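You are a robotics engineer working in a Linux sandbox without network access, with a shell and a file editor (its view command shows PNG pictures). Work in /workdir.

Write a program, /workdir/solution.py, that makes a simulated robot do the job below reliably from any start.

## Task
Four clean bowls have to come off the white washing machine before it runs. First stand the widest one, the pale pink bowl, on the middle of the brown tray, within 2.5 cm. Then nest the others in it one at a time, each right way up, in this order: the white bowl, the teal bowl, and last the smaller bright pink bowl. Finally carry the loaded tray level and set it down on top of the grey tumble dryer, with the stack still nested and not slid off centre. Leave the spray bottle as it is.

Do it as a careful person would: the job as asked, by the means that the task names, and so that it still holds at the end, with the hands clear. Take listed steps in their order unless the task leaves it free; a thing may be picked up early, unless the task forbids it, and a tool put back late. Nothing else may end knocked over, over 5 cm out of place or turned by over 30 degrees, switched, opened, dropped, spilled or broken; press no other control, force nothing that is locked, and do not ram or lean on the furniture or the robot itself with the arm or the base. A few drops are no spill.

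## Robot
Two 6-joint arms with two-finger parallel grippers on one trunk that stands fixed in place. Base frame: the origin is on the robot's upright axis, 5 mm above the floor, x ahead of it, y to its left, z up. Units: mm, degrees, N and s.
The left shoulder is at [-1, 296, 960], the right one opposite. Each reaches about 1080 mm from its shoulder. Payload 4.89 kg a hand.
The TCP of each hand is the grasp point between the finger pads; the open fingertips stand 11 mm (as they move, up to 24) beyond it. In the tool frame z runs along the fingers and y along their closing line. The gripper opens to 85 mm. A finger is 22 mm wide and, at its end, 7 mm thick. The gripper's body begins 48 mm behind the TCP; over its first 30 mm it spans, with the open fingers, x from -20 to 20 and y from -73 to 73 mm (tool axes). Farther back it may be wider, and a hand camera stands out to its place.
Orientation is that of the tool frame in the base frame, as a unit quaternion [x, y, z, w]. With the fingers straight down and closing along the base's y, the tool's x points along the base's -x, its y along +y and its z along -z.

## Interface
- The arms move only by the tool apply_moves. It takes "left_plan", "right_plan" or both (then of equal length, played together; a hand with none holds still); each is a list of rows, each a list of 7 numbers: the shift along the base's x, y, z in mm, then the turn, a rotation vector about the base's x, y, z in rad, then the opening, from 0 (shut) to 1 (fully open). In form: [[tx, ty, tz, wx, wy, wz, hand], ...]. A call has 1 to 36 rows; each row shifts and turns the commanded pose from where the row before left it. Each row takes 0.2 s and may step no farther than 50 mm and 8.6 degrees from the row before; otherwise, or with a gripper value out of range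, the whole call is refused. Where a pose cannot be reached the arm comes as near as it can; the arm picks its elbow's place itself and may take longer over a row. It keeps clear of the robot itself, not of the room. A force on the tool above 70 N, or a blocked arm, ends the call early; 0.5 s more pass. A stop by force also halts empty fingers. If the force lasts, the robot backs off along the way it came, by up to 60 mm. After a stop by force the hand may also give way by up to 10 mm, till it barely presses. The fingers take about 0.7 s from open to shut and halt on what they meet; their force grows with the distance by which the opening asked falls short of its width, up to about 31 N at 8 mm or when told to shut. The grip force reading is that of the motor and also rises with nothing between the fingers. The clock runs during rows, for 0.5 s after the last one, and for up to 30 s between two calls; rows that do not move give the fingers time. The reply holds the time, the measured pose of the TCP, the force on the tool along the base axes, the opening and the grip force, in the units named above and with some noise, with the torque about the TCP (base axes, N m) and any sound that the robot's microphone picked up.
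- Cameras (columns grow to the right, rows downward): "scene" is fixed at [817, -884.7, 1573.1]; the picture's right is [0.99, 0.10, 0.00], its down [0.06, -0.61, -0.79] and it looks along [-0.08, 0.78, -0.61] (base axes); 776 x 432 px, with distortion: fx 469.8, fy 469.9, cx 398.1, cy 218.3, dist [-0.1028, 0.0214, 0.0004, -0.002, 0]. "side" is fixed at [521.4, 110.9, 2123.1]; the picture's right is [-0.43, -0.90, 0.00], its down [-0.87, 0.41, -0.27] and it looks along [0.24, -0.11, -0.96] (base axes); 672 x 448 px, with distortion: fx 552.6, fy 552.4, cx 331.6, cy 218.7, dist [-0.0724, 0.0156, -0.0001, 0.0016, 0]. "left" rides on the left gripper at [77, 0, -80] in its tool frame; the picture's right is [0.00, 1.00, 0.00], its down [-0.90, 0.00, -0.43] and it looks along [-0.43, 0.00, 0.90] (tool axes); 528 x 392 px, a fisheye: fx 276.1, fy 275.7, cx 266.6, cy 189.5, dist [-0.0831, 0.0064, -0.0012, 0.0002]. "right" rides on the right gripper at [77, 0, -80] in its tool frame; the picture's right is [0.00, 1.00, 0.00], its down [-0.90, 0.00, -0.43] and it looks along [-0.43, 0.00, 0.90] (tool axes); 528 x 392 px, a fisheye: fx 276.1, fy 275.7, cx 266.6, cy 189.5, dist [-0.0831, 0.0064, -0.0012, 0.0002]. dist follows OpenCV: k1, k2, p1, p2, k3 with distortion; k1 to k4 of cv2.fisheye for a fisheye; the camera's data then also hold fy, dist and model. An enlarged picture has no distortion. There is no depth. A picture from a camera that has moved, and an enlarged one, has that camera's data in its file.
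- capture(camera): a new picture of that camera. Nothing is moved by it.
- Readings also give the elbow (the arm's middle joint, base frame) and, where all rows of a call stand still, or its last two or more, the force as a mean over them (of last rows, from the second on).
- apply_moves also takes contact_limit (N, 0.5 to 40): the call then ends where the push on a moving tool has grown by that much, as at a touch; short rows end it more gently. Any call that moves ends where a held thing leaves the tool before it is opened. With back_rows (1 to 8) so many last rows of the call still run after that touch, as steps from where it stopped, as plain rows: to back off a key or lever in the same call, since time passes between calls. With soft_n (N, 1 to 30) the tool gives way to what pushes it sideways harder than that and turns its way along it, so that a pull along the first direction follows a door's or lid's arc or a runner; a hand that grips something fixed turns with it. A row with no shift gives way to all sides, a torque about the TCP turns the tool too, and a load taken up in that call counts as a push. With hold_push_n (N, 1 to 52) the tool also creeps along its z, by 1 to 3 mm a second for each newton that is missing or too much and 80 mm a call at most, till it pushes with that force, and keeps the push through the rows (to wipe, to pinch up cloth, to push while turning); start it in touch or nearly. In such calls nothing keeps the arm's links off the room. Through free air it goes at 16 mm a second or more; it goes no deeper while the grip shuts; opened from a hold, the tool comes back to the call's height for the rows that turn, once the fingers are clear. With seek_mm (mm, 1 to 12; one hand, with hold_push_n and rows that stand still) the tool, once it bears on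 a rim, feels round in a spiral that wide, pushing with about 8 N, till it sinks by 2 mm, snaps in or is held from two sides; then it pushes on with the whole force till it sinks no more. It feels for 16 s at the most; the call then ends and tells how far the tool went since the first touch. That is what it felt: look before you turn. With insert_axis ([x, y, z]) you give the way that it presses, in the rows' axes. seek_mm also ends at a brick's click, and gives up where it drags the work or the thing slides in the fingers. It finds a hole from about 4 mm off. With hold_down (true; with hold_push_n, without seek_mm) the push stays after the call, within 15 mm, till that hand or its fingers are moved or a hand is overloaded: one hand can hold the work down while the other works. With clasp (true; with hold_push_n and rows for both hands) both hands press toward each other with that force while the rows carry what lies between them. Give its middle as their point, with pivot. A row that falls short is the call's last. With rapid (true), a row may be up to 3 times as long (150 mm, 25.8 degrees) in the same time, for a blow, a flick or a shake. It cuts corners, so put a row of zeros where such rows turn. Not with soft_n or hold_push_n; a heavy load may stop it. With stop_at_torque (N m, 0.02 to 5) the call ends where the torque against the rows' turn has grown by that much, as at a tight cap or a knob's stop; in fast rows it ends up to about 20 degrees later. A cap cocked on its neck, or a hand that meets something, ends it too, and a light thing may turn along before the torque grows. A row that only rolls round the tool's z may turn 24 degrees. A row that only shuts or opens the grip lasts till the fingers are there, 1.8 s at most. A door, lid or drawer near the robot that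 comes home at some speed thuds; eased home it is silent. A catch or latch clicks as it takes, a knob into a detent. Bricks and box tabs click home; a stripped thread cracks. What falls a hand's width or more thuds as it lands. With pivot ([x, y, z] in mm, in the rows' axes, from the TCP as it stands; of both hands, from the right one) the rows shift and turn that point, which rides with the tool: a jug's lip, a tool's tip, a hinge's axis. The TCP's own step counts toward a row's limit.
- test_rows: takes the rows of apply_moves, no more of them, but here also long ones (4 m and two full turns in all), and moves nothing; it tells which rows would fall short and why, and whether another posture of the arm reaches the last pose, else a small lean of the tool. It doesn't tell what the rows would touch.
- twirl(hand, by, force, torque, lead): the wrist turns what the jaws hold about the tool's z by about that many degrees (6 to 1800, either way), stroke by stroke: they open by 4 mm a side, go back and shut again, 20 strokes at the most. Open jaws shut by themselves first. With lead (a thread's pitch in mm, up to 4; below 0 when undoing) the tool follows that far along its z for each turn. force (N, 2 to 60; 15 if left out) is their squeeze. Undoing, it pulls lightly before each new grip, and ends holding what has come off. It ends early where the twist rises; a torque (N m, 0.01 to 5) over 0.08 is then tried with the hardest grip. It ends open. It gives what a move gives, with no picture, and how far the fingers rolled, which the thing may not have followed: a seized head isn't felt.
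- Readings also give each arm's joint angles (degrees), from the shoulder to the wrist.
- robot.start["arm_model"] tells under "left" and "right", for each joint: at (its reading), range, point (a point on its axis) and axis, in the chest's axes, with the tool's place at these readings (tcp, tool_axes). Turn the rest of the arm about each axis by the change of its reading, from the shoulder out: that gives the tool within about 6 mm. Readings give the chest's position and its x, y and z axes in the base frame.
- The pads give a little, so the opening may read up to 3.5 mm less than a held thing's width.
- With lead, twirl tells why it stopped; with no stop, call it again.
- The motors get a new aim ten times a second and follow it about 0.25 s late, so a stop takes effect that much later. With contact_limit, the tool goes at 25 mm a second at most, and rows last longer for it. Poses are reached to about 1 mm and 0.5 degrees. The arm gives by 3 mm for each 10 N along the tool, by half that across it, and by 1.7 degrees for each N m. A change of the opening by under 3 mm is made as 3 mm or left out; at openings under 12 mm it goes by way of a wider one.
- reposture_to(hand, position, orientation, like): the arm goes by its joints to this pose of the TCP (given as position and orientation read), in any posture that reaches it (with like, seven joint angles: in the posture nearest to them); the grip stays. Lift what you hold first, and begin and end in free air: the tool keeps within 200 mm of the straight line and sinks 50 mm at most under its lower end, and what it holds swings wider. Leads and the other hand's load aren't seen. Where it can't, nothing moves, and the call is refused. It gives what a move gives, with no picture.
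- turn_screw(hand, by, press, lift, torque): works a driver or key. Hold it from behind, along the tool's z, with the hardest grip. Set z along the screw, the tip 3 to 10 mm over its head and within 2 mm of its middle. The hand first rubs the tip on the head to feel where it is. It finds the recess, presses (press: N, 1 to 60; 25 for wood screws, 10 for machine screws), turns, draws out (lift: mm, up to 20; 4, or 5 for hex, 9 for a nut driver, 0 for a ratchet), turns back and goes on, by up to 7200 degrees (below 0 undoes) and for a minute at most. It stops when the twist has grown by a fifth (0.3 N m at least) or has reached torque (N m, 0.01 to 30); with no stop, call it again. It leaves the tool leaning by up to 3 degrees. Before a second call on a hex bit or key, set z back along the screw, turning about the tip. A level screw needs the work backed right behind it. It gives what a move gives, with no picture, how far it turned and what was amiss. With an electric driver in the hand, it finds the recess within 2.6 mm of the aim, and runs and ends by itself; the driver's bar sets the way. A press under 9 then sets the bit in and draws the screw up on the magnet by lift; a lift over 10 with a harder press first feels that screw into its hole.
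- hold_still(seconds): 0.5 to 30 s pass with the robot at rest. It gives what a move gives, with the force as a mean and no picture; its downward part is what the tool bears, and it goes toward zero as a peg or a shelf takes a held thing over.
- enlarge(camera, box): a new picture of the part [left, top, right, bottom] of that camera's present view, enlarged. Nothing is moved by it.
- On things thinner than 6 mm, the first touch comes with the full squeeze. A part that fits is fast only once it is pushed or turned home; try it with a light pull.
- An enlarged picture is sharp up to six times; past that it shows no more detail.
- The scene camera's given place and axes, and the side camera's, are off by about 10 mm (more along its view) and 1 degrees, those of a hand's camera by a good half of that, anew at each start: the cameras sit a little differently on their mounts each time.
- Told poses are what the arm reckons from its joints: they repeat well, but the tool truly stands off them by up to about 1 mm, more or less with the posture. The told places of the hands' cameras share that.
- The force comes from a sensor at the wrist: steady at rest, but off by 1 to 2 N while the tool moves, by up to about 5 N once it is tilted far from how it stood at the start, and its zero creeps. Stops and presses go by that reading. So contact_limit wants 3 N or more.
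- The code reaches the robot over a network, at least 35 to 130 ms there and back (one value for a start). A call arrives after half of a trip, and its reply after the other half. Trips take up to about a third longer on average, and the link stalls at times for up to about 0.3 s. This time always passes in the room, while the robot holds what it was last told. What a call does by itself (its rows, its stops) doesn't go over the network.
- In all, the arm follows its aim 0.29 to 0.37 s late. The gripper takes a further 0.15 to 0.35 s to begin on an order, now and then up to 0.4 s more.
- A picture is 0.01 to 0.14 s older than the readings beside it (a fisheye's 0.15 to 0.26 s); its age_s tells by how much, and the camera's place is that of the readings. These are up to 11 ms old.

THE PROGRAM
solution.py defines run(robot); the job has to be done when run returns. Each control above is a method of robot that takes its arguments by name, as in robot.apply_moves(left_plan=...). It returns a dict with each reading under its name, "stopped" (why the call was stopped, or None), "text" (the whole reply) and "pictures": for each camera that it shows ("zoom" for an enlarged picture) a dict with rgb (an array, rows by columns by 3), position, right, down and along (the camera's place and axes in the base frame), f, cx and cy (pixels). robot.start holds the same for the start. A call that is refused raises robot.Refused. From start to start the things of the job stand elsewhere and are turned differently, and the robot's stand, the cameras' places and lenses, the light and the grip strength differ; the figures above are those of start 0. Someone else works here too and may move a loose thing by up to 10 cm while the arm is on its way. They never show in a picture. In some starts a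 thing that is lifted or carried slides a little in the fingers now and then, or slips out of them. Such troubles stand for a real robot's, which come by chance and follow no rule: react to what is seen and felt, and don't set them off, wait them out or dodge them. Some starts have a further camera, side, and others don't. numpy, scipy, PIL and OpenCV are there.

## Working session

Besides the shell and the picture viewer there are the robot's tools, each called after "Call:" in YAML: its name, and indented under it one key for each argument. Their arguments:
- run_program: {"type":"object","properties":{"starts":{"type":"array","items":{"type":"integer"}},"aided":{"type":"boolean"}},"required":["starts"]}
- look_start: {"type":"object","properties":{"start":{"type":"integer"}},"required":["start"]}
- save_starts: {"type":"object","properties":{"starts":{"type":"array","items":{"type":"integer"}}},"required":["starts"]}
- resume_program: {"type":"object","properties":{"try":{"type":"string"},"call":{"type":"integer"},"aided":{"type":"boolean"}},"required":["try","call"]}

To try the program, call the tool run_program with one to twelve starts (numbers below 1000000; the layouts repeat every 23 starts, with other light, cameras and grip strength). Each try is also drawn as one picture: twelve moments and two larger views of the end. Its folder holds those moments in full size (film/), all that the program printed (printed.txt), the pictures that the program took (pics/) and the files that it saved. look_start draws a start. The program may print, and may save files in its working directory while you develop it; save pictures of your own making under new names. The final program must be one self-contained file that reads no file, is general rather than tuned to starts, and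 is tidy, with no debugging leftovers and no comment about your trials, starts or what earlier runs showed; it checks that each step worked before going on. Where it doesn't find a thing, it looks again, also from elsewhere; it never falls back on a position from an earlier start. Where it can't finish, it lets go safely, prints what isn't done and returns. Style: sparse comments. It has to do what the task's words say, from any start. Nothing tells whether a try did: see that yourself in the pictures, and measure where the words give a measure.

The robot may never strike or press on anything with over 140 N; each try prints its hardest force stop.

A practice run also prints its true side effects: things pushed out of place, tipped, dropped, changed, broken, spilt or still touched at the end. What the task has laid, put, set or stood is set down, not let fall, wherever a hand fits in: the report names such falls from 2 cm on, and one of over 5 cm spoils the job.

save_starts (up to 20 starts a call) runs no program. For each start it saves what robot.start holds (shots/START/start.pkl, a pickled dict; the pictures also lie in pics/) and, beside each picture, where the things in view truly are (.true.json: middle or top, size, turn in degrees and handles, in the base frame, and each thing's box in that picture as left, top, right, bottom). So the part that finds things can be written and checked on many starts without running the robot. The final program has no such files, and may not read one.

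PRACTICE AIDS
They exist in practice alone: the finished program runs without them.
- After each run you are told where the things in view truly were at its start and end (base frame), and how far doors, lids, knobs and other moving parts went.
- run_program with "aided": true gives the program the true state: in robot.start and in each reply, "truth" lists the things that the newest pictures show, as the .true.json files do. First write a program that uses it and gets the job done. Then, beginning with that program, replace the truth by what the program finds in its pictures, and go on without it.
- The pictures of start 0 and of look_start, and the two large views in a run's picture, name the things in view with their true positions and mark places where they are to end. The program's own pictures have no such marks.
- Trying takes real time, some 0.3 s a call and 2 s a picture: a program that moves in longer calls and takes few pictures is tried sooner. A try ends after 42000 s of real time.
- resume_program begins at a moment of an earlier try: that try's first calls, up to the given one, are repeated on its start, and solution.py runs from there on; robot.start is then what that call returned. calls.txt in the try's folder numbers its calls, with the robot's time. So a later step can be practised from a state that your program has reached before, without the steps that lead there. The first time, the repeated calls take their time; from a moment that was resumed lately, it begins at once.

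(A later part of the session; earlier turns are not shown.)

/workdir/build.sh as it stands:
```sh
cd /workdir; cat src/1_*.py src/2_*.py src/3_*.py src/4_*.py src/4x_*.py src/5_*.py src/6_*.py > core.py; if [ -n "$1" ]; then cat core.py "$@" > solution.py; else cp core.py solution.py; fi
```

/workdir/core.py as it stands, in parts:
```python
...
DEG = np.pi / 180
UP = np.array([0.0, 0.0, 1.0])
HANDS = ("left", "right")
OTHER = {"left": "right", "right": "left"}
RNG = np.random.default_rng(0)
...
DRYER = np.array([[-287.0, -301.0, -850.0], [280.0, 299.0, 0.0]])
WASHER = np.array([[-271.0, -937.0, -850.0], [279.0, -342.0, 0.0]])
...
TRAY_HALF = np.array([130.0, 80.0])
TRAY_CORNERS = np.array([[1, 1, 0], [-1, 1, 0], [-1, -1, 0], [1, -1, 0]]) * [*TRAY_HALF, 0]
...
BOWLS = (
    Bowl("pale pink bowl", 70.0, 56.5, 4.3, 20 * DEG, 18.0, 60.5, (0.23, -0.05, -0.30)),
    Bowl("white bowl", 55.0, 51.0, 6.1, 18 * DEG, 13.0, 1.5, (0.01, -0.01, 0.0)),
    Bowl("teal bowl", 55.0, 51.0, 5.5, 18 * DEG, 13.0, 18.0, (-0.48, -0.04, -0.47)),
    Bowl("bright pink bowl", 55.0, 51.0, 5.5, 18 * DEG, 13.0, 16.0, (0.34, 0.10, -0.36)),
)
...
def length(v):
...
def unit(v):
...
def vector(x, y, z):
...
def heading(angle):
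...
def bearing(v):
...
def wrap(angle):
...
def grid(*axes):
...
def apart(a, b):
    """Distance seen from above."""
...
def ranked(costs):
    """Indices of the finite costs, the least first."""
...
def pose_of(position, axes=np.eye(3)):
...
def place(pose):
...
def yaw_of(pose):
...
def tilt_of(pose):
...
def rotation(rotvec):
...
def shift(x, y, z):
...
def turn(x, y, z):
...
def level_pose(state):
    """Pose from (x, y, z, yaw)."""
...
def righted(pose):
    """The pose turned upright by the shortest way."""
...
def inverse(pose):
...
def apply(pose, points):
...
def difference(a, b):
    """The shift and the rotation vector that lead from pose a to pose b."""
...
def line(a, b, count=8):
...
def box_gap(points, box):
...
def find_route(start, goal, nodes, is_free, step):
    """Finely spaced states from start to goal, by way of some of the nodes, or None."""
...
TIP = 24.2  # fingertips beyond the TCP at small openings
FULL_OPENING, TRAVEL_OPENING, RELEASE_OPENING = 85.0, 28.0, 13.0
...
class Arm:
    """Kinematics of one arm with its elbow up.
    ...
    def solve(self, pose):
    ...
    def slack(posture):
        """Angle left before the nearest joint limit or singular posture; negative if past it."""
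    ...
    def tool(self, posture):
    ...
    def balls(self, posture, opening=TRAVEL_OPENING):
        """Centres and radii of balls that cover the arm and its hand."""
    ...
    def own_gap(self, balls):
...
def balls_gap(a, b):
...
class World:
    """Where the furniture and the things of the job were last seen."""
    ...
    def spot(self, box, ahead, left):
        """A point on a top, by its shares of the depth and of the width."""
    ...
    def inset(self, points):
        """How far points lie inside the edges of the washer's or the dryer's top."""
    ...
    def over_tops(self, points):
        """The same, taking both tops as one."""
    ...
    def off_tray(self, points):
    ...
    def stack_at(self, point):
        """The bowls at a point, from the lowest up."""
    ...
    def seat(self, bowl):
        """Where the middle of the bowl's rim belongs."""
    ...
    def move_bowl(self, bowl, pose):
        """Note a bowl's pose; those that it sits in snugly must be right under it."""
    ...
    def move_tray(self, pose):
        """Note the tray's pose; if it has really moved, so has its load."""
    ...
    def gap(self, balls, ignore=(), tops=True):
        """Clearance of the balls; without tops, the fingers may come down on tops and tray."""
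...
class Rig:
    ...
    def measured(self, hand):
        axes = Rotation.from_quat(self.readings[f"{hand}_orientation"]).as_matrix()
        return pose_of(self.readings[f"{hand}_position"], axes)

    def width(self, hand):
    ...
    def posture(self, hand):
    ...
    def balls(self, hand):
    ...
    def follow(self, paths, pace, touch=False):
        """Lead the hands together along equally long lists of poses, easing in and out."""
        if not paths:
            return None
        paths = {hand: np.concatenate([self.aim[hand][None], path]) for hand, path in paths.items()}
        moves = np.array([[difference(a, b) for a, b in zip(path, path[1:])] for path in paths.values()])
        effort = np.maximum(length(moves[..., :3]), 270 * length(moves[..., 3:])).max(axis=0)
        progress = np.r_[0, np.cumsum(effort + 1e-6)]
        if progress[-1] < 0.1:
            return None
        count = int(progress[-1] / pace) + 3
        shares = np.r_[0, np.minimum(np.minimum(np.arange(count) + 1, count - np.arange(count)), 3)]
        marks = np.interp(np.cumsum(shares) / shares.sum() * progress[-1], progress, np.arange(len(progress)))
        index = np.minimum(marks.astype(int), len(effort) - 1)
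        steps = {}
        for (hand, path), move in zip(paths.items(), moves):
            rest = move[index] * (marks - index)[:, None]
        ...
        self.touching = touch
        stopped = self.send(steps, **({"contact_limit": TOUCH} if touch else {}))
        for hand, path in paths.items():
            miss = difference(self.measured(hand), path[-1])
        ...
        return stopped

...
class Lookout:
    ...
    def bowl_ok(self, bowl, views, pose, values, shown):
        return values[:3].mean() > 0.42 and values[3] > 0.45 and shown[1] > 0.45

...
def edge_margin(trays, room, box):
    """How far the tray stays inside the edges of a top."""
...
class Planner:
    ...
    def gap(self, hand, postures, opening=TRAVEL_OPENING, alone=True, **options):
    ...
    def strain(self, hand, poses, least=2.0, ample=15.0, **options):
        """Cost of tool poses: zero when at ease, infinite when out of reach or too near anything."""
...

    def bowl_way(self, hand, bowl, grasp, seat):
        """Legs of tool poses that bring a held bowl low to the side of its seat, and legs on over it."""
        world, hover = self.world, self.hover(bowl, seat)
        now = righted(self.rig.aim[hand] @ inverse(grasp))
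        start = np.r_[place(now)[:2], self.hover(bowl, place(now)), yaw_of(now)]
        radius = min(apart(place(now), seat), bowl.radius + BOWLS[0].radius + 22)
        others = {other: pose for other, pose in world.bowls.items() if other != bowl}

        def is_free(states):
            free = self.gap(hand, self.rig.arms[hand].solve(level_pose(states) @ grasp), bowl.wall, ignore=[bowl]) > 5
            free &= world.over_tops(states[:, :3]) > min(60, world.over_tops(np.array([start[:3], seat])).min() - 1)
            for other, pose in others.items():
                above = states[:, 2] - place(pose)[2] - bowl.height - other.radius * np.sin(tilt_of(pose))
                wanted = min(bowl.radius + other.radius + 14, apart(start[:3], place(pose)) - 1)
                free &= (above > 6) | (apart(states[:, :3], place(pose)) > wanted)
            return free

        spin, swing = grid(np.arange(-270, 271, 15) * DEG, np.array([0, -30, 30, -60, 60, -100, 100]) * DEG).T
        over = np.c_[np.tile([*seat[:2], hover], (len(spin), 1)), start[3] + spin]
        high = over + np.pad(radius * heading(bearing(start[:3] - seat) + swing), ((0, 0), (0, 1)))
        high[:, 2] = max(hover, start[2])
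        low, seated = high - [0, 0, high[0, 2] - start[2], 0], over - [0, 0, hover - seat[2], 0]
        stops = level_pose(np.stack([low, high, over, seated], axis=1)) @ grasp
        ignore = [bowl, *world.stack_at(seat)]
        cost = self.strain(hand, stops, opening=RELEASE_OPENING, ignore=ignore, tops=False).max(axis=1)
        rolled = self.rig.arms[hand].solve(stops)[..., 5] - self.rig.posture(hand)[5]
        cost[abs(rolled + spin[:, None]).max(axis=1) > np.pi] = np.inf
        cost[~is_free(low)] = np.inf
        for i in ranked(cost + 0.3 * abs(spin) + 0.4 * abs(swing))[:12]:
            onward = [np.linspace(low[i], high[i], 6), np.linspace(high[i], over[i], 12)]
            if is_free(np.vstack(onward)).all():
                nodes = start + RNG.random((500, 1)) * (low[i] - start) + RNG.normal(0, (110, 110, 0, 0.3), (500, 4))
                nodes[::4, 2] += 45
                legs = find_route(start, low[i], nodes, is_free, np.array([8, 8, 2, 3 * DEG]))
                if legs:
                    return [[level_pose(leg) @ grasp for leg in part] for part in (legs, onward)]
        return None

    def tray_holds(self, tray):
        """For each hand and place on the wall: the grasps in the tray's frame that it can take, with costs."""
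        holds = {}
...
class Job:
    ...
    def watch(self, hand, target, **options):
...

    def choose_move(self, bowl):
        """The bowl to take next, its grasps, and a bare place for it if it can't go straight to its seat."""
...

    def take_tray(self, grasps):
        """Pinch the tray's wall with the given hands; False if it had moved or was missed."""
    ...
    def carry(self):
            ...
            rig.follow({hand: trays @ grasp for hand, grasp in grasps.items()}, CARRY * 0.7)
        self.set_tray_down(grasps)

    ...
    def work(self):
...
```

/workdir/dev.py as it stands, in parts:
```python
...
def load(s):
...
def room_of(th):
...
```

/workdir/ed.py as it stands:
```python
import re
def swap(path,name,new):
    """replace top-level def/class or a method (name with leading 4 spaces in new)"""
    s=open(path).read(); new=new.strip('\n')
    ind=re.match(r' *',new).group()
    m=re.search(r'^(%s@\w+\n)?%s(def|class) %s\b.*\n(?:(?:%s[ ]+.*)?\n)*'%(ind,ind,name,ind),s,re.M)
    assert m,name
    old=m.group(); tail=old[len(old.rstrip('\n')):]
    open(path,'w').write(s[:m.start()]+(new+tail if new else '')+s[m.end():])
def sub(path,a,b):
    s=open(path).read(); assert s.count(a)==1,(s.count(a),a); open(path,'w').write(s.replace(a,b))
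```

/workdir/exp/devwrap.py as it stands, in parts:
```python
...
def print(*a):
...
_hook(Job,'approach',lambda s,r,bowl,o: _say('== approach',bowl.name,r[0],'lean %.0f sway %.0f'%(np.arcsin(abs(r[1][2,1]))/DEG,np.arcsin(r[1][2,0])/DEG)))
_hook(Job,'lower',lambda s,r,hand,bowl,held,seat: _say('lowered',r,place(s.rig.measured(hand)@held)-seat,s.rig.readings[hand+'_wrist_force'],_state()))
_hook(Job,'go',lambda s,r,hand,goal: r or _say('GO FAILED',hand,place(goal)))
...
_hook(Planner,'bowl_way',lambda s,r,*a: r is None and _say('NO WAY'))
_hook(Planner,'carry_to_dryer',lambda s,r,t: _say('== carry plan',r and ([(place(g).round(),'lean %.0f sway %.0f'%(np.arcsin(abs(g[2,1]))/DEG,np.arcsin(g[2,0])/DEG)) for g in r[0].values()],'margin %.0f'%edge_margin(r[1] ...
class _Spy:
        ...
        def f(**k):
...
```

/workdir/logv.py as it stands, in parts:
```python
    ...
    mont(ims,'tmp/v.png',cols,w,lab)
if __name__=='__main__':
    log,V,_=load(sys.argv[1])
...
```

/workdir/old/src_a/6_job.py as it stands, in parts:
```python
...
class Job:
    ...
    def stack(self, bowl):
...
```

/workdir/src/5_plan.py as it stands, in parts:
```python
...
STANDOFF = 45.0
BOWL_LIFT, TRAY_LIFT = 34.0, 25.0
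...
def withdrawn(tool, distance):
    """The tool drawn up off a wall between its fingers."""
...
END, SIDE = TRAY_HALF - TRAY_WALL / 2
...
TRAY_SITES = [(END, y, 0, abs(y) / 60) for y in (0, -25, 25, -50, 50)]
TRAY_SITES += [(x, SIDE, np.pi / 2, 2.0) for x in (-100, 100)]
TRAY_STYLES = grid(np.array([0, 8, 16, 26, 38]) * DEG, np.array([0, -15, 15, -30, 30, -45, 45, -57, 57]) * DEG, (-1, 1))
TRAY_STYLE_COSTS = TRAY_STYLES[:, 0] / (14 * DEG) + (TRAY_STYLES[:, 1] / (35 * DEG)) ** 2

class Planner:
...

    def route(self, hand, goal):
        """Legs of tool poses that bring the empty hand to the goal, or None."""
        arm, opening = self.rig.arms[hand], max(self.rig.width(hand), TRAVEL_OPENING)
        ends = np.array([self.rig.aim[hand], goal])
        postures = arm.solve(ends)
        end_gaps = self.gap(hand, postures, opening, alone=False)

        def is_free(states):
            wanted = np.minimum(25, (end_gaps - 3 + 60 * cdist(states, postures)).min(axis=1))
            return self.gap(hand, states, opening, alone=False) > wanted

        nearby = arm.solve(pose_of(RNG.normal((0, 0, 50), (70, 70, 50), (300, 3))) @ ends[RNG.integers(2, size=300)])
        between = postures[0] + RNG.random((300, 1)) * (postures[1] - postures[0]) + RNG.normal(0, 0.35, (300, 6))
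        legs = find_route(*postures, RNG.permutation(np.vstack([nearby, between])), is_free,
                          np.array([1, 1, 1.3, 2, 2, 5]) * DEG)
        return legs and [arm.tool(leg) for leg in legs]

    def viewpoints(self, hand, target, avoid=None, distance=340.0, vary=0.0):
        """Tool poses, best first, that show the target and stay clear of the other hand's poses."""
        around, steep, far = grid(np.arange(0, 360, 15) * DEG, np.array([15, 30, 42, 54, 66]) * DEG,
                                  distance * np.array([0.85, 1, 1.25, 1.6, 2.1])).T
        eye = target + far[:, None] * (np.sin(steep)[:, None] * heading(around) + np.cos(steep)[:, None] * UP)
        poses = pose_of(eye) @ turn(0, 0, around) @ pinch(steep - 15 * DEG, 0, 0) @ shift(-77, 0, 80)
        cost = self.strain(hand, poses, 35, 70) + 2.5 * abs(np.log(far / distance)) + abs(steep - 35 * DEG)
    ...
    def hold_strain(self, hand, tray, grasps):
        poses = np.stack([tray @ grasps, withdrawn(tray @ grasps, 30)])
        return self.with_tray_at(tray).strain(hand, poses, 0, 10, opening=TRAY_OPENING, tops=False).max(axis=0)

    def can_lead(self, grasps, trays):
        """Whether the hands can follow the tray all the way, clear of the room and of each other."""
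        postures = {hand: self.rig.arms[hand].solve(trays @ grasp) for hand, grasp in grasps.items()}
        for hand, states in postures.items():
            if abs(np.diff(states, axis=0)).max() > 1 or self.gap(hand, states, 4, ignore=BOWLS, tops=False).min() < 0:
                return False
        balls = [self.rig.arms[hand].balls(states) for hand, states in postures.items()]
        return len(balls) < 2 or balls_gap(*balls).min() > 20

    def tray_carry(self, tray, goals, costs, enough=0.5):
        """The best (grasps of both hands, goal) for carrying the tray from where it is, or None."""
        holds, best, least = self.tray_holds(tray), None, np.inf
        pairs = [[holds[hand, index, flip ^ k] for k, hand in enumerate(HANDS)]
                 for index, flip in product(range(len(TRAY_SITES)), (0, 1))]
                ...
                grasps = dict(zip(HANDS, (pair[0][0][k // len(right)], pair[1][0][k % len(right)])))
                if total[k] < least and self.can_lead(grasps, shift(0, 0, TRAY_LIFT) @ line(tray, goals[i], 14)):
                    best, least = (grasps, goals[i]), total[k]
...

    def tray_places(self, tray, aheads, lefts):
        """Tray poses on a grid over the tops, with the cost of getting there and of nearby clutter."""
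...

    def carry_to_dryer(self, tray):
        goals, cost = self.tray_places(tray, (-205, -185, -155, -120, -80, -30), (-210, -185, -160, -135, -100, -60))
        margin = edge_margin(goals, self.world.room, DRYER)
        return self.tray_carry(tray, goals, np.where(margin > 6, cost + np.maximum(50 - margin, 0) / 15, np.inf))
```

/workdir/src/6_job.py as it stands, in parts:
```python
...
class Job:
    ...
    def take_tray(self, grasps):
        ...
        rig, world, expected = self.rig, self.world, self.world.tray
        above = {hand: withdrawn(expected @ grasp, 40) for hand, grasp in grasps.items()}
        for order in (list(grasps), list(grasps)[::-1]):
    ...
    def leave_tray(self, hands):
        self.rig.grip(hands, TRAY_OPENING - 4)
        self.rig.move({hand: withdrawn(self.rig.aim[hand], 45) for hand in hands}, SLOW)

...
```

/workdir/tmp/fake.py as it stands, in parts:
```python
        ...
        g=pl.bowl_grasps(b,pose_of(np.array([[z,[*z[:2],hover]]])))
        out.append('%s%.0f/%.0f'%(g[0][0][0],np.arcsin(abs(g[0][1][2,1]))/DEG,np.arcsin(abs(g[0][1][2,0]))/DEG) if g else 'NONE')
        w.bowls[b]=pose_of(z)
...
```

```bash
cd /workdir && cat > tmp/sim.py <<'E'
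"""offline kinematic test of planner + job logic with true-state vision. usage: sim.py first last"""
import sys,time; sys.path.insert(0,'.')
from dev import load,room_of
import core as C
from core import *
np.set_printoptions(precision=0,suppress=True,linewidth=170)
class Robot:
    class Refused(Exception): pass
    def __init__(s,seed):
        s.rng=np.random.default_rng(seed); st,th=load(seed%23); o,a=room_of(th); s.start=st
        w=s.w=World(level_pose([*o,a]))
        for b,t in zip(BOWLS,[t for t in th if 'bowl' in t['name']]): w.bowls[b]=shift(*t['centre'][:2],o[2]+b.height)
        t=[t for t in th if 'tray' in t['name']][0]; w.tray=level_pose([*t['centre'][:2],o[2],t['yaw']*DEG])
        c=s.rng.uniform((-30,80),(150,230)); w.clutter=c+grid((-40,-20,0,20,40),(-40,-20,0,20,40))
        s.T={h:pose_of(st[h+'_position'],Rotation.from_quat(st[h+'_orientation']).as_matrix()) for h in HANDS}
        s.arms={h:Arm(h,st) for h in HANDS}
        s.width=dict.fromkeys(HANDS,85.); s.held={}; s.n=0; s.rows=0; s.ev=[]; s.worst=[99,99,99]
        s.victim=[None,'tray','tray','tray',*BOWLS][s.rng.integers(8)] if seed>=23 else None
        s.when=s.rng.integers(3,50 if s.victim=='tray' else 6)
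    def disturb(s):
        w=s.w; v=s.victim
        for _ in range(300):
            d=shift(*(s.rng.uniform(50,100)*heading(s.rng.uniform(0,7))))
            if v=='tray':
                T=d@w.tray@turn(0,0,s.rng.uniform(-25,25)*DEG); w2=copy(w); w2.move_tray(T)
                if edge_margin(T,w.room,WASHER)>-10 and all(w.off_tray(place(p)[None])<0 or w2.off_tray(place(p)[None])>b.radius for b,p in w.bowls.items()):
                    w.move_tray(T); break
            else:
                P=d@w.bowls[v]; p=place(P)
                if w.inset(p[None])>v.radius*.7 and w.off_tray(p[None])>v.radius and all(b==v or apart(p,place(q))>b.radius+v.radius+3 for b,q in w.bowls.items()):
                    w.bowls[v]=P; break
        s.victim=None; s.ev.append('moved '+getattr(v,'name',v)[:6])
    def apply_moves(s,left_plan=None,right_plan=None,**k):
        s.n+=1; w=s.w
        if s.victim and s.n>=s.when and not s.held and 'contact_limit' not in k and all(place(T)[2]>w.top+150 for T in s.T.values()): s.disturb()
        plans={h:p for h,p in zip(HANDS,(left_plan,right_plan)) if p}
        n=len(next(iter(plans.values()))); assert n<=36; s.rows+=n
        for i in range(n):
            for h,p in plans.items():
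                r=np.array(p[i]); assert length(r[:3])<=50 and length(r[3:6])<=8.6*DEG
                s.T[h]=pose_of(place(s.T[h])+r[:3],rotation(r[3:6])@s.T[h][:3,:3])
                tip=place(s.T[h]@shift(0,0,TIP-6))
                if r[6]==0 and h not in s.held and s.width[h]>0:
                    s.width[h]=0
                    for b,P in sorted(w.bowls.items(),key=lambda x:-place(x[1])[2]):
                        l=apply(inverse(P),tip[None])[0]
                        if abs(length(l[:2])-b.radius+4)<7 and -20<l[2]<0:
                            g=inverse(P)@s.T[h]; out=unit(l*[1,1,0]); ex=np.arcsin(abs(g[2,1]))-b.flare
                            s.held[h]=(b,inverse(g)@pose_of(l)@turn(*(ex*np.cross(UP,out)))@pose_of(-l)); s.width[h]=5; break
                    else:
                        if abs(w.off_tray(tip[None]))<8: s.held[h]=('tray',inverse(s.T[h])@w.tray); s.width[h]=3
                elif r[6]>0:
                    s.width[h]=85*r[6]
                    if h in s.held:
                        b,_=s.held.pop(h)
                        if b!='tray':
                            p=place(w.bowls[b]).copy(); seat=w.seat(b)
                            z=seat[2] if apart(p,seat)<20 else w.top+b.height
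                            if p[2]-z>15: s.ev.append('DROP')
                            w.bowls[b]=pose_of([*p[:2],z],righted(w.bowls[b])[:3,:3])
                if h in s.held:
                    b,g=s.held[h]
                    if b=='tray':
                        M=s.T[h]@g@inverse(w.tray); w.bowls={b:M@P if w.off_tray(place(P)[None])<0 else P for b,P in w.bowls.items()}; w.tray=M@w.tray
                    else: w.bowls[b]=s.T[h]@g
            if i%2==0 or i==n-1:
                q={h:s.arms[h].solve(s.T[h]) for h in HANDS}; B={h:s.arms[h].balls(q[h],s.width[h]) for h in HANDS}
                g=[balls_gap(*B.values()),min(w.gap(B[h],ignore=BOWLS,tops=False) for h in plans),min(Arm.slack(q[h]) for h in plans)/DEG]
                s.worst=np.minimum(s.worst,g)
        r={'stopped':None}
        for h in HANDS: r.update({h+'_position':place(s.T[h]),h+'_orientation':Rotation.from_matrix(s.T[h][:3,:3]).as_quat(),h+'_width':s.width[h],h+'_wrist_force':[0,0,0]})
        return r
def setup(seed):
    r=Robot(seed); j=Job(r); w=j.world; e=j.eyes
    def gb(): w.room=r.w.room.copy(); return []
    def survey():
        w.room=r.w.room.copy(); w.clutter=r.w.clutter
        j.watch("left", w.spot(DRYER, 0.45, 0.2), distance=480); j.watch("right", w.spot(WASHER, 0.5, 0.4), distance=450); j.watch("left", w.spot(WASHER, 0.5, 0.6), distance=450)
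        w.tray=r.w.tray; w.bowls=dict(r.w.bowls); e.missing.clear()
    j.survey=survey; e.look=lambda *h:[]; w.note_clutter=lambda *a:None
    def lt(v): w.move_tray(r.w.tray); return True
    def lb(b,v,*a): w.move_bowl(b,r.w.bowls[b]); e.missing.discard(b); return True
    def rv(v,held=None): w.bowls.update({b:p for b,p in r.w.bowls.items() if b!=held})
    e.locate_tray,e.locate_bowl,e.review=lt,lb,rv
    e.measure_bowl=lambda b,*a,**k: r.w.bowls[b]
    def hook(o,name,f):
        old=getattr(o,name)
        def new(*a,**k):
            x=old(*a,**k); m=f(x,*a)
            if m: r.ev.append(m)
            if len(r.ev)>25: raise RuntimeError('loop')
            return x
        setattr(o,name,new)
    hook(j,'go',lambda x,*a: not x and 'go'); hook(j,'watch',lambda x,*a: not x and 'WATCH'); hook(j.plan,'bowl_way',lambda x,*a: x is None and 'NOWAY')
    hook(j,'pick',lambda x,*a: x is None and 'repick'); hook(j,'choose_move',lambda x,*a: x[2] is not None and 'ASIDE'); hook(j,'take_tray',lambda x,g: (not x and 'retake') or (len(g)==1 and 'DRAG'))
    def desc(g): return '%.0f/%.0f'%(np.arcsin(abs(g[2,1]))/DEG,np.arcsin(abs(g[2,0]))/DEG)+('' if abs(place(g@shift(0,0,TIP))[1])<5 else '@%.0f'%place(g@shift(0,0,TIP))[1])
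    hook(j,'set_tray_down',lambda x,g:' '.join(desc(v) for v in g.values()))
    return r,j
def one(seed):
    C.RNG=np.random.default_rng(0); r,j=setup(seed); t=time.time(); res='ok'
    try: j.work()
    except (Unfinished,RuntimeError) as x: res='FAIL '+str(x)
    print(seed,res,'L%d'%(seed%23),'n',r.n,'rows',r.rows,'worst',r.worst,'margin %.0f'%edge_margin(r.w.tray,r.w.room,DRYER),','.join(r.ev),'%.0fs'%(time.time()-t),flush=True)
if __name__=='__main__':
    for s in (range(int(sys.argv[2]),int(sys.argv[3])) if sys.argv[1]=='r' else map(int,sys.argv[1:])): one(s)
E
python - <<'E'
from ed import *
swap('src/5_plan.py','bowl_way','''
    def bowl_way(self, hand, bowl, grasp, seat):
        """Legs of tool poses that bring a held bowl low to the side of its seat, and legs on over it."""
        world, arm, hover = self.world, self.rig.arms[hand], self.hover(bowl, seat)
        now = self.rig.aim[hand] @ inverse(grasp)
        tilt = difference(np.eye(4), inverse(righted(now)) @ now)[3:]
        # A state is the rim's x, y, z and yaw, and the share of its present tilt that is left.
        start = np.r_[place(now)[:2], self.hover(bowl, place(now)), yaw_of(righted(now)), 1]
        radius = min(apart(place(now), seat), bowl.radius + BOWLS[0].radius + 22)
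        others = {other: pose for other, pose in world.bowls.items() if other != bowl}

        def tools(states):
            return level_pose(states[..., :4]) @ pose_of((0, 0, 0), rotation(states[..., 4:] * tilt)) @ grasp

        def is_free(states):
            free = self.gap(hand, arm.solve(tools(states)), bowl.wall, ignore=[bowl]) > least
            free &= world.over_tops(states[:, :3]) > min(60, world.over_tops(np.array([start[:3], seat])).min() - 1)
            for other, pose in others.items():
                above = states[:, 2] - place(pose)[2] - bowl.height - other.radius * np.sin(tilt_of(pose))
                wanted = min(bowl.radius + other.radius + 14, apart(start[:3], place(pose)) - 1)
                free &= (above > 6) | (apart(states[:, :3], place(pose)) > wanted)
            return free

        least = min(5, self.gap(hand, arm.solve(tools(start[None])), bowl.wall, ignore=[bowl])[0] - 2)
        spin, swing = grid(np.arange(-270, 271, 15) * DEG, np.array([0, -30, 30, -60, 60, -100, 100]) * DEG).T
        over = [*seat[:2], hover, start[3], 0] + np.outer(spin, [0, 0, 0, 1, 0])
        high = over + np.pad(radius * heading(bearing(start[:3] - seat) + swing), ((0, 0), (0, 2)))
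        low, seated = high.copy(), over.copy()
        high[:, 2], low[:, 2], seated[:, 2] = max(hover, start[2]), start[2], seat[2]
        stops = tools(np.stack([low, high, over, seated], axis=1))
        ignore = [bowl, *world.stack_at(seat)]
        cost = self.strain(hand, stops, opening=RELEASE_OPENING, ignore=ignore, tops=False).max(axis=1)
        rolled = arm.solve(stops)[..., 5] - self.rig.posture(hand)[5]
        cost[(abs(rolled + spin[:, None]).max(axis=1) > np.pi) | ~is_free(low)] = np.inf
        for i in ranked(cost + 0.3 * abs(spin) + 0.4 * abs(swing))[:12]:
            onward = [np.linspace(low[i], high[i], 6), np.linspace(high[i], over[i], 12)]
            if is_free(np.vstack(onward)).all():
                nodes = RNG.normal(start + RNG.random((500, 1)) * (low[i] - start), (110, 110, 0, 0.3, 0))
                nodes[::4, 2] += 45
                legs = find_route(start, low[i], nodes, is_free, np.array([8, 8, 2, 3 * DEG, 0.3]))
                if legs:
                    return [[tools(leg) for leg in part] for part in (legs, onward)]
        return None
''')
sub('src/4x_look.py',"values[:3].mean() > 0.42","values[:3].mean() > 0.3")
E
sh build.sh exp/devwrap.py; export OMP_NUM_THREADS=1 OPENBLAS_NUM_THREADS=1; (python tmp/sim.py r 0 12 > tmp/s1.txt 2>&1 & python tmp/sim.py r 12 23 > tmp/s2.txt 2>&1; wait); cat tmp/s1.txt tmp/s2.txt | cut -c1-220
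```

```text
0 ok L0 n 71 rows 670 worst [53. 11. 15.] margin 52 0/15 0/30 3s
1 ok L1 n 71 rows 671 worst [46. 14. 13.] margin 56 0/15 0/15 3s
2 ok L2 n 69 rows 664 worst [46.  7. 11.] margin 55 0/15 8/15 4s
3 ok L3 n 72 rows 682 worst [53. 12. 16.] margin 55 0/15 0/30 3s
4 ok L4 n 70 rows 653 worst [53. 14.  7.] margin 52 0/15 0/15 3s
5 ok L5 n 74 rows 667 worst [38.  8. 13.] margin 68 0/30@-25 0/0@25 3s
6 ok L6 n 75 rows 705 worst [41. 10.  7.] margin 52 0/30 38/0 4s
7 ok L7 n 70 rows 674 worst [53. 12. 16.] margin 52 0/15 0/30 3s
8 ok L8 n 73 rows 683 worst [53. 12. 13.] margin 63 0/15 0/30 4s
9 ok L9 n 73 rows 678 worst [54. 14. 12.] margin 65 0/15 0/15 3s
10 ok L10 n 75 rows 686 worst [59. 10. 11.] margin 60 0/15 0/15 4s
11 ok L11 n 72 rows 669 worst [38. 14. 13.] margin 52 0/15 0/15 3s
12 ok L12 n 73 rows 679 worst [53.  8. 17.] margin 51 0/15 0/15 4s
13 ok L13 n 72 rows 696 worst [53. 12. 11.] margin 52 0/15 0/30 3s
14 ok L14 n 72 rows 685 worst [60. 12. 12.] margin 52 0/15 0/30 4s
15 ok L15 n 75 rows 693 worst [44.  7. 11.] margin 52 8/44 0/15 3s
16 ok L16 n 71 rows 674 worst [53. 12. 11.] margin 52 0/15 0/30 3s
17 ok L17 n 72 rows 694 worst [56.  8.  6.] margin 50 0/15 0/15 4s
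18 ok L18 n 73 rows 695 worst [48.  7. 10.] margin 36 0/0@-50 0/45@50 5s
19 ok L19 n 75 rows 701 worst [9. 7. 5.] margin 11 0/0@79 38/41@-78,go,go,go,go,WATCH 21s
20 ok L20 n 73 rows 663 worst [53. 12. 13.] margin 66 0/15 0/30 3s
21 ok L21 n 72 rows 698 worst [49. 12.  6.] margin 52 0/0@25 0/30@-25 4s
22 ok L22 n 73 rows 701 worst [51. 12.  2.] margin 52 0/15 8/30 4s
```

```bash
cd /workdir && cat > tmp/simrun.sh <<'E'
cd /workdir; export OMP_NUM_THREADS=1 OPENBLAS_NUM_THREADS=1; m=$((($1+$2)/2))
python tmp/sim.py r $1 $m > tmp/s1.txt 2>&1 & python tmp/sim.py r $m $2 > tmp/s2.txt 2>&1; wait; cat tmp/s1.txt tmp/s2.txt > tmp/s.txt
grep -c " ok " tmp/s.txt; grep -E "FAIL|NOWAY|ASIDE|DROP|WATCH|DRAG|Error|worst \[ ?-" tmp/s.txt | cut -c1-200
E
sh tmp/simrun.sh 23 207; python - <<'E'
import sys; sys.path.insert(0,'tmp')
from sim import *
for s in range(23):
    r=Robot(s); w=r.w
    print(s,'yaw %.0f'%(yaw_of(w.room)/DEG),'bases',*[apply(inverse(w.room),a.base[None])[0,:2] for a in r.arms.values()],'tray',place(inverse(w.room)@w.tray)[:2],'%.0f'%(yaw_of(inverse(w.room)@w.tray)/DEG%180))
E
```

```text
184
42 ok L19 n 75 rows 701 worst [9. 7. 5.] margin 11 0/0@79 38/41@-78,go,go,go,go,WATCH 21s
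48 ok L2 n 70 rows 694 worst [46.  6. 11.] margin 55 moved white ,0/15 0/30,go,go,go,go,WATCH 14s
65 ok L19 n 75 rows 701 worst [9. 7. 5.] margin 11 0/0@79 38/41@-78,go,go,go,go,WATCH 21s
88 ok L19 n 75 rows 701 worst [9. 7. 5.] margin 11 moved white ,0/0@79 38/41@-78,go,go,go,go,WATCH 23s
94 ok L2 n 68 rows 662 worst [46. 13. 11.] margin 54 0/15 16/14,go,go,go,go,WATCH 8s
111 ok L19 n 74 rows 718 worst [9. 7. 5.] margin 11 moved white ,0/0@79 38/41@-78,go,go,go,go,WATCH 21s
117 ok L2 n 69 rows 687 worst [46. 12. 11.] margin 55 0/15 0/30,go,go,go,go,WATCH 9s
134 ok L19 n 75 rows 701 worst [9. 7. 5.] margin 11 0/0@79 38/41@-78,go,go,go,go,WATCH 22s
157 ok L19 n 75 rows 701 worst [9. 7. 5.] margin 11 0/0@79 38/41@-78,go,go,go,go,WATCH 22s
180 ok L19 n 75 rows 701 worst [9. 7. 5.] margin 11 0/0@79 38/41@-78,go,go,go,go,WATCH 22s
186 ok L2 n 69 rows 687 worst [46. 12. 11.] margin 55 0/15 0/30,go,go,go,go,WATCH 10s
203 ok L19 n 74 rows 693 worst [9. 7. 5.] margin 11 moved bright,0/0@79 38/41@-78,go,go,go,go,WATCH 21s
0 yaw -5 bases [-919.  -66.] [-846. -903.] tray [-156. -483.] 90
1 yaw 2 bases [-823.   40.] [-846. -799.] tray [-111. -462.] 103
2 yaw -2 bases [-853.  -57.] [-827. -896.] tray [-144. -534.] 27
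3 yaw 4 bases [-820.    7.] [-879. -831.] tray [-129. -531.] 122
4 yaw 5 bases [-788.  -21.] [-858. -858.] tray [-134. -463.] 86
5 yaw -38 bases [-1141.  -110.] [-621. -770.] tray [-163. -576.] 92
6 yaw -49 bases [-777. -724.] [ -147. -1279.] tray [-152. -544.] 79
7 yaw 4 bases [-814.  -37.] [-875. -874.] tray [-131. -542.] 92
8 yaw 3 bases [-806.  -36.] [-850. -875.] tray [-189. -472.] 84
9 yaw -5 bases [-868.  -32.] [-794. -869.] tray [-141. -464.] 95
10 yaw -3 bases [-851.  -14.] [-805. -853.] tray [-159. -562.] 81
11 yaw -4 bases [-853.   -5.] [-792. -842.] tray [-155. -500.] 90
12 yaw -3 bases [-853.  -48.] [-805. -887.] tray [-156. -500.] 90
13 yaw -2 bases [-925.  -39.] [-896. -879.] tray [-175. -573.] 0
14 yaw 2 bases [-829.  -62.] [-859. -901.] tray [-191. -458.] 92
15 yaw -48 bases [-1184.   -90.] [-562. -654.] tray [-155. -500.] 90
16 yaw 3 bases [-830.  -42.] [-877. -881.] tray [-146. -488.] 80
17 yaw 1 bases [-818.  -43.] [-836. -882.] tray [-198. -487.] 91
18 yaw 5 bases [-768. -254.] [ -841. -1091.] tray [-175. -521.] 120
19 yaw 48 bases [-549. -236.] [-1173.  -798.] tray [-173. -501.] 67
20 yaw -4 bases [-852.  -69.] [-797. -907.] tray [-108. -489.] 94
21 yaw 6 bases [-793.  -81.] [-882. -917.] tray [-117. -528.] 161
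22 yaw 5 bases [-810.  -89.] [-879. -926.] tray [-154. -450.] 95
```

```bash
cd /workdir && cat > tmp/t3.py <<'E'
import sys; sys.path.insert(0,'tmp')
from sim import *
for seed in map(int,sys.argv[1:]):
    C.RNG=np.random.default_rng(0); r,j=setup(seed)
    old=j.go
    def go(h,g):
        x=old(h,g)
        if not x:
            a=j.rig.arms[h]
            for T in (j.rig.aim[h],g):
                q=a.solve(T); B=a.balls(q)
                print(h,'room pos',place(inverse(j.world.room)@T),'q',q/DEG,'world %.0f own %.0f other %.0f slack %.0f'%(j.world.gap(B),a.own_gap(B),balls_gap(B,j.rig.balls(OTHER[h])),Arm.slack(q)/DEG))
        return x
    j.go=go; j.work(); print('clutter',j.world.clutter.mean(0),'tray',place(inverse(j.world.room)@j.world.tray))
E
python tmp/t3.py 94 19
```

```text
left room pos [ 28. -30.  76.] q [13. 56. 41. 86. 76. 74.] world 13 own 80 other 162 slack 29
left room pos [-135.  -11.  289.] q [18. 26. 61. 87. 75. 77.] world 80 own 80 other 174 slack 49
left room pos [ 28. -30.  76.] q [13. 56. 41. 86. 76. 74.] world 13 own 80 other 162 slack 29
left room pos [-156.  -28.  289.] q [16. 21. 70. 83. 77. 61.] world 107 own 80 other 153 slack 55
left room pos [ 28. -30.  76.] q [13. 56. 41. 86. 76. 74.] world 13 own 80 other 162 slack 29
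left room pos [-172.  -50.  289.] q [14. 17. 77. 79. 80. 43.] world 139 own 80 other 122 slack 57
left room pos [ 28. -30.  76.] q [13. 56. 41. 86. 76. 74.] world 13 own 80 other 162 slack 29
left room pos [-198.   12.  261.] q [25. 13. 88. 80. 65. 68.] world 114 own 80 other 174 slack 43
clutter [ 13. 198.] tray [ -80. -100.    0.]
left room pos [-106.  -60.   74.] q [ 86.   4. 119.  90.  90. 128.] world 29 own 80 other 9 slack 37
left room pos [-196. -373.  221.] q [  25.   -7.  110.  105.  126. -115.] world 146 own 80 other 80 slack 32
left room pos [-106.  -60.   74.] q [ 86.   4. 119.  90.  90. 128.] world 29 own 80 other 9 slack 37
left room pos [-256. -378.  335.] q [ 26. -22. 104.  92. 117. -94.] world 146 own 80 other 77 slack 18
left room pos [-106.  -60.   74.] q [ 86.   4. 119.  90.  90. 128.] world 29 own 80 other 9 slack 37
left room pos [-197. -389.  335.] q [  29.  -10.   94.   98.  116. -108.] world 126 own 80 other 72 slack 30
left room pos [-106.  -60.   74.] q [ 86.   4. 119.  90.  90. 128.] world 29 own 80 other 9 slack 37
left room pos [-198. -414.  172.] q [  16.    5.  108.  121.  133. -131.] world 140 own 80 other 71 slack 25
clutter [ 46. 219.] tray [-185. -160.    0.]
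```

```bash
cd /workdir && grep -A8 "carry plan" runs/015_start6/dev.txt | cut -c1-200; python - <<'E'
from ed import *
P='src/5_plan.py'
sub(P,"TRAY_SITES += [(x, SIDE, np.pi / 2, 2.0) for x in (-100, 100)]","TRAY_SITES += [(x, SIDE, np.pi / 2, 1.2) for x in (-100, 100)]")
sub(P,"np.array([0, 8, 16, 26, 38]) * DEG","np.array([0, 8, 16, 24, 32]) * DEG")
sub(P,"TRAY_STYLE_COSTS = TRAY_STYLES[:, 0] / (14 * DEG) + (TRAY_STYLES[:, 1] / (35 * DEG)) ** 2","TRAY_STYLE_COSTS = length(TRAY_STYLES[:, :2] / [12 * DEG, 35 * DEG]) ** 2")
swap(P,'route','''
    def route(self, hand, goal):
        """Legs of tool poses that bring the empty hand to the goal, or None."""
        arm, opening = self.rig.arms[hand], max(self.rig.width(hand), TRAVEL_OPENING)
        ends = np.array([self.rig.aim[hand], goal])
        postures = arm.solve(ends)
        end_gaps = self.gap(hand, postures, opening, alone=False)

        def is_free(margin, states):
            wanted = np.minimum(margin, (end_gaps - 3 + 2.4 * margin * cdist(states, postures)).min(axis=1))
            return self.gap(hand, states, opening, alone=False) > wanted

        for margin in (25, 10) if end_gaps[1] > 0 else ():
            steps = RNG.normal((0, 0, 60, 0, 0, 0), (140, 140, 70, 0.2, 0.2, 0.2), (400, 6)) * RNG.random((400, 1))
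            near = ends[RNG.integers(2, size=len(steps))]
            nearby = arm.solve(pose_of(place(near) + steps[:, :3], rotation(steps[:, 3:]) @ near[:, :3, :3]))
            between = RNG.normal(postures[0] + RNG.random((200, 1)) * (postures[1] - postures[0]), 0.35)
            legs = find_route(*postures, RNG.permutation(np.vstack([nearby, between])), partial(is_free, margin),
                              np.array([1, 1, 1.3, 2, 2, 5]) * DEG)
            if legs:
                return [arm.tool(leg) for leg in legs]
        return None
''')
swap(P,'can_lead','''
    def can_lead(self, grasps, trays):
        """Whether the hands can come down, follow the tray and leave, clear of the room and of each other."""
        balls = []
        for hand, grasp in grasps.items():
            tools = shift(0, 0, TRAY_LIFT) @ trays @ grasp
            ends = withdrawn(trays[[0, -1]] @ grasp, STANDOFF)
            states = self.rig.arms[hand].solve(np.concatenate([ends[:1], tools, ends[1:]]))
            if abs(np.diff(states, axis=0)).max() > 1 or self.gap(hand, states, 4, ignore=BOWLS, tops=False).min() < 0:
                return False
            balls.append(self.rig.arms[hand].balls(states))
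        return len(balls) < 2 or balls_gap(*balls).min() > 20
''')
sub(P,"self.can_lead(grasps, shift(0, 0, TRAY_LIFT) @ line(tray, goals[i], 14))","self.can_lead(grasps, line(tray, goals[i], 14))")
sub(P,"withdrawn(tray @ grasps, 30)","withdrawn(tray @ grasps, STANDOFF)")
swap(P,'tray_places','''
    def dryer_places(self, tray):
        """Poses for the tray on the dryer, with costs that favour little turning and room to the edges."""
        world = self.world
        yaws = np.r_[yaw_of(tray) - yaw_of(world.room), np.arange(0, 360, 15) * DEG]
        margins = (12, 28, 50, 85, 130)
        front, side, yaw = grid(margins, margins, yaws[abs(wrap(yaws - yaws[0])) < 125 * DEG]).T
        corner = apply(turn(0, 0, yaw), TRAY_CORNERS).min(axis=1)
        middle = (DRYER[0] + vector(front, side, 0) - corner) * [1, 1, 0]
        poses = world.room @ level_pose(np.c_[middle, yaw])
        cost = abs(wrap(yaw - yaws[0])) + length(place(poses - tray)) / 400 + 35 / np.minimum(front, side)
        for point in apply(world.room, np.pad(world.clutter, ((0, 0), (0, 1)))):
            cost[box_gap(apply(inverse(poses), point[None])[:, 0, :2], [-TRAY_HALF, TRAY_HALF]) < 55] = np.inf
        return poses, cost
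''')
swap(P,'carry_to_dryer','''
    def carry_to_dryer(self, tray):
        return self.tray_carry(tray, *self.dryer_places(tray))
''')
sub('src/6_job.py',"withdrawn(expected @ grasp, 40)","withdrawn(expected @ grasp, STANDOFF)")
sub('src/6_job.py',"withdrawn(self.rig.aim[hand], 45)","withdrawn(self.rig.aim[hand], STANDOFF)")
E
sh build.sh exp/devwrap.py; sh tmp/simrun.sh 0 23; cat tmp/s.txt
```

```text
[153] == carry plan ([(array([128.,  12.,  32.]), 'lean 0 sway -30'), (array([-140.,    0.,   31.]), 'lean 38 sway -0')], 'margin 52')
[159] take_tray tray [608  65 853] err [-0.2 -2.7 -4. ] yaw -0.3 q 0.59 0.53 0.63 seen 0.88 ok
[163] grip 0 [(3.1, [-1.8, -1.8, 1.1]), (8.8, [1.7, 1.1, 6.3])] 
[167] grip 18.0 [(17.8, [1.5, -1.2, 1.3]), (18.5, [-0.1, -0.8, 2.3])] [(-2, 5, 22, 0), (-7, 11, 26, 0), (-7, 11, 40, 0), (-7, 11, 57, 1)]
[172] seek tray [939 367 853] err [ 2.3 -1.  -4. ] yaw -0.2 q 0.72 0.69 0.79 seen 1.54 ok
[175] seek bright pink bowl [932 377 950] err [ 1.6 -1.8 -0.2] tilt 1/0.3 q 0.89 0.90 0.79 0.95 seen 1.00 ok
[175] END [(-2, 5, 22, 0), (-7, 11, 26, 0), (-7, 11, 40, 0), (-7, 11, 57, 1)]
23
0 ok L0 n 70 rows 668 worst [53. 11. 15.] margin 50 8/0 8/15 3s
1 ok L1 n 70 rows 667 worst [46. 12. 19.] margin 85 8/0 0/30 3s
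2 ok L2 n 71 rows 713 worst [46.  7. 11.] margin 28 0/15 8/0,go 11s
3 ok L3 n 71 rows 680 worst [53. 14. 16.] margin 50 0/15 8/15 3s
4 ok L4 n 70 rows 653 worst [53. 12. 16.] margin 85 8/0 0/30 3s
5 ok L5 n 73 rows 664 worst [38.  8. 13.] margin 85 0/30@-25 0/0@25 3s
6 ok L6 n 75 rows 708 worst [41.  7. 12.] margin 50 0/15@-78 0/45@79 7s
7 ok L7 n 70 rows 674 worst [53. 13. 15.] margin 50 8/0 8/15 3s
8 ok L8 n 72 rows 677 worst [53. 12. 12.] margin 85 8/0 0/30 4s
9 ok L9 n 72 rows 677 worst [54. 13. 16.] margin 85 8/0 8/15 4s
10 ok L10 n 73 rows 686 worst [30. 10. 11.] margin 85 8/0 8/15 8s
11 ok L11 n 71 rows 666 worst [38. 14. 13.] margin 85 0/15 0/15 3s
12 ok L12 n 71 rows 672 worst [53.  8. 15.] margin 85 8/0 8/15 4s
13 ok L13 n 72 rows 689 worst [53. 12. 13.] margin 50 8/0 0/30 4s
14 ok L14 n 72 rows 685 worst [61. 13. 12.] margin 50 8/0 8/15 4s
15 ok L15 n 74 rows 687 worst [44.  7. 11.] margin 85 0/45@-25 0/0@25 5s
16 ok L16 n 71 rows 673 worst [53. 12. 11.] margin 50 8/0 0/30 4s
17 ok L17 n 72 rows 693 worst [56.  8. 15.] margin 85 8/0 0/30 4s
18 ok L18 n 72 rows 687 worst [51.  7. 14.] margin 28 0/0@-25 8/44@25 7s
19 ok L19 n 76 rows 728 worst [25. 10.  2.] margin 12 0/15@79 24/50@-77 9s
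20 ok L20 n 72 rows 661 worst [53. 11. 12.] margin 85 8/0 0/30 3s
21 ok L21 n 72 rows 698 worst [45. 12.  6.] margin 50 8/0 0/30 4s
22 ok L22 n 72 rows 691 worst [53. 12.  2.] margin 50 8/0 8/30 4s
```

```bash
cd /workdir && python - <<'E'
from ed import *
sub('tmp/sim.py',"[s.rng.integers(8)] if seed>=23 else None","[s.rng.integers(8) if seed<10000 else 1] if seed>=23 else None")
E
export OMP_NUM_THREADS=1 OPENBLAS_NUM_THREADS=1
python tmp/sim.py $(python -c "print(*[23000+23*k+19 for k in range(14)],*[23000+23*k+l for k in range(8) for l in (5,15,13)])") > tmp/s1.txt 2>&1 &
python tmp/sim.py $(python -c "print(*[23000+23*k+l for k in range(10) for l in (6,18,2,21)])") > tmp/s2.txt 2>&1; wait; cat tmp/s1.txt tmp/s2.txt | awk '{$4=$5=$6=$7="";print}' | cut -c1-150
```

```text
23019 ok L19     worst [25. 10. 2.] margin 12 0/15@79 24/50@-77 8s
23042 ok L19     worst [25. 10. 2.] margin 12 moved tray,0/15@78 24/50@-77 9s
23065 ok L19     worst [25. 10. 2.] margin 12 0/15@79 24/50@-77 9s
23088 ok L19     worst [25. 10. 2.] margin 12 0/15@79 24/50@-77 9s
23111 ok L19     worst [25. 10. 2.] margin 12 0/15@79 24/50@-77 9s
23134 ok L19     worst [25. 10. 2.] margin 12 0/15@79 24/50@-77 9s
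23157 ok L19     worst [25. 10. 2.] margin 12 0/15@79 24/50@-77 9s
23180 ok L19     worst [25. 10. 2.] margin 12 0/15@79 24/50@-77 9s
23203 ok L19     worst [25. 10. 2.] margin 12 0/15@79 24/50@-77 9s
23226 ok L19     worst [25. 10. 2.] margin 12 0/15@79 24/50@-77 9s
23249 ok L19     worst [25. 10. 2.] margin 12 0/15@79 24/50@-77 9s
23272 ok L19     worst [25. 10. 2.] margin 12 0/15@79 24/50@-77 9s
23295 FAIL the     the tray L19 n 62 rows 555 worst [68. 16. 5.] margin -298 moved tray 4s
23318 ok L19     worst [25. 10. 2.] margin 12 0/15@79 24/50@-77 9s
23005 ok L5     worst [38. 7. 14.] margin 50 moved tray,0/45@-25 0/0@25 3s
23015 ok L15     worst [44. 7. 11.] margin 85 0/45@-25 0/0@25 5s
23013 ok L13     worst [53. 14. 13.] margin 50 moved tray,24/14@76 0/15@-78 3s
23028 ok L5     worst [38. 8. 14.] margin 85 moved tray,0/30@-25 0/0@25 4s
23038 ok L15     worst [44. 7. 11.] margin 50 8/44 8/0 5s
23036 ok L13     worst [53. 4. 13.] margin 28 moved tray,16/14@77 0/15@-79 3s
23051 ok L5     worst [42. 7. 14.] margin 130 moved tray,8/44@-50 0/15@50 4s
23061 ok L15     worst [31. 8. 8.] margin 50 moved tray,16/29@-25 0/0@25 5s
23059 ok L13     worst [53. 14. 3.] margin 50 moved tray,8/15@77 0/15@-78 3s
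23074 ok L5     worst [42. 7. 9.] margin 130 moved tray,0/45@-50 0/0@50 4s
23084 ok L15     worst [44. 7. 11.] margin 85 0/45@-25 0/0@25 5s
23082 ok L13     worst [53. 7. 12.] margin 50 moved tray,0/0@25 0/45@-25 5s
23097 ok L5     worst [38. 8. 8.] margin 85 moved tray,8/30 8/0 4s
23107 ok L15     worst [44. 7. 11.] margin 85 0/45@-25 0/0@25 5s
23105 ok L13     worst [53. 14. 13.] margin 50 moved tray,16/29@77 0/15@-78 4s
23120 ok L5     worst [42. 7. 14.] margin 85 moved tray,8/44 8/0 3s
23130 ok L15     worst [44. 7. 11.] margin 85 0/45@-25 0/0@25 5s
23128 ok L13     worst [53. 14. 13.] margin 50 moved tray,24/27@77 0/15@-78 4s
23143 ok L5     worst [42. 7. 3.] margin 130 moved tray,8/44@-50 0/0@50 3s
23153 ok L15     worst [44. 7. 11.] margin 85 0/45@-25 0/0@25 5s
23151 ok L13     worst [53. 7. 7.] margin 28 moved tray,0/45 8/15 3s
23166 ok L5     worst [38. 8. 14.] margin 85 moved tray,0/30@-25 0/0@25 3s
23176 ok L15     worst [44. 7. 11.] margin 85 0/45@-25 0/0@25 5s
23174 ok L13     worst [53. 12. 13.] margin 50 moved tray,8/0 0/30 3s
23006 ok L6     worst [41. 7. 12.] margin 50 0/15@-78 0/45@79 7s
23018 ok L18     worst [51. 6. 17.] margin 28 moved tray,retake,0/0@-78 0/45@79 13s
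23002 ok L2     worst [46. 12. 11.] margin 50 0/15 0/15 8s
23021 ok L21     worst [45. 12. 6.] margin 50 moved tray,8/0 0/30 4s
23029 ok L6     worst [41. 7. 12.] margin 50 0/15@-78 0/45@79 7s
23041 ok L18     worst [23. 7. 14.] margin 28 moved tray,0/0@-25 8/44@25 9s
23025 ok L2     worst [43. 14. 10.] margin 50 0/15 8/15 5s
23044 ok L21     worst [45. 12. 6.] margin 50 8/0 0/30 4s
23052 ok L6     worst [41. 7. 12.] margin 50 0/15@-78 0/45@79 6s
23064 ok L18     worst [65. 7. 17.] margin 28 moved tray,0/0@-78 0/45@78 6s
23048 ok L2     worst [46. 13. 11.] margin 28 0/15 8/0 9s
23067 ok L21     worst [45. 12. 6.] margin 50 moved tray,8/0 0/30 4s
23075 ok L6     worst [41. 3. 10.] margin 50 moved tray,go,go,go,go,WATCH,0/15@-78 0/45@78 39s
23087 ok L18     worst [51. 7. 17.] margin 28 moved tray,retake,go,0/0@-78 0/45@78 14s
23071 ok L2     worst [46. 14. 11.] margin 50 0/15 0/15 8s
23090 ok L21     worst [45. 7. 6.] margin 50 moved tray,8/0 0/45 5s
23098 ok L6     worst [41. 7. 12.] margin 50 0/15@-78 0/45@79 7s
23110 ok L18     worst [44. 7. 14.] margin 28 moved tray,retake,0/0@-25 8/44@25 12s
23094 ok L2     worst [43. 14. 10.] margin 50 0/15 8/15 5s
23113 ok L21     worst [45. 12. 6.] margin 28 moved tray,0/15 0/30 3s
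23121 ok L6     worst [41. 7. 12.] margin 50 0/15@-78 0/45@79 7s
23133 ok L18     worst [31. 7. 14.] margin 28 moved tray,retake,0/0@-25 8/44@25 16s
23117 ok L2     worst [43. 14. 10.] margin 50 0/15 8/15 5s
23136 ok L21     worst [45. 12. 6.] margin 50 8/0 0/30 4s
23144 ok L6     worst [41. 7. 12.] margin 50 0/15@-78 0/45@79 7s
23156 ok L18     worst [40. 7. 14.] margin 28 moved tray,retake,0/0@-25 8/44@25 14s
23140 ok L2     worst [43. 14. 10.] margin 50 0/15 8/15 5s
23159 ok L21     worst [45. 12. 6.] margin 50 8/0 0/30 4s
23167 ok L6     worst [41. 7. 12.] margin 50 0/15@-78 0/45@79 7s
23179 ok L18     worst [44. 7. 14.] margin 28 moved tray,retake,0/0@-25 8/44@25 12s
23163 ok L2     worst [43. 14. 10.] margin 50 0/15 8/15 5s
23182 ok L21     worst [45. 12. 6.] margin 50 8/0 0/30 4s
23190 ok L6     worst [41. 7. 12.] margin 50 0/15@-78 0/45@79 7s
23202 ok L18     worst [43. 7. 14.] margin 28 moved tray,retake,0/0@-25 8/44@25 13s
23186 ok L2     worst [46. 12. 11.] margin 28 0/15 8/0 8s
23205 ok L21     worst [45. 12. 6.] margin 50 8/0 0/30 4s
23213 ok L6     worst [41. 7. 12.] margin 50 0/15@-78 0/45@79 7s
23225 ok L18     worst [21. 7. 14.] margin 28 moved tray,retake,0/0@-25 8/44@25 14s
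23209 ok L2     worst [43. 14. 10.] margin 50 0/15 8/15 5s
23228 ok L21     worst [45. 14. 6.] margin 50 moved tray,8/15@77 8/15@-77 3s
```

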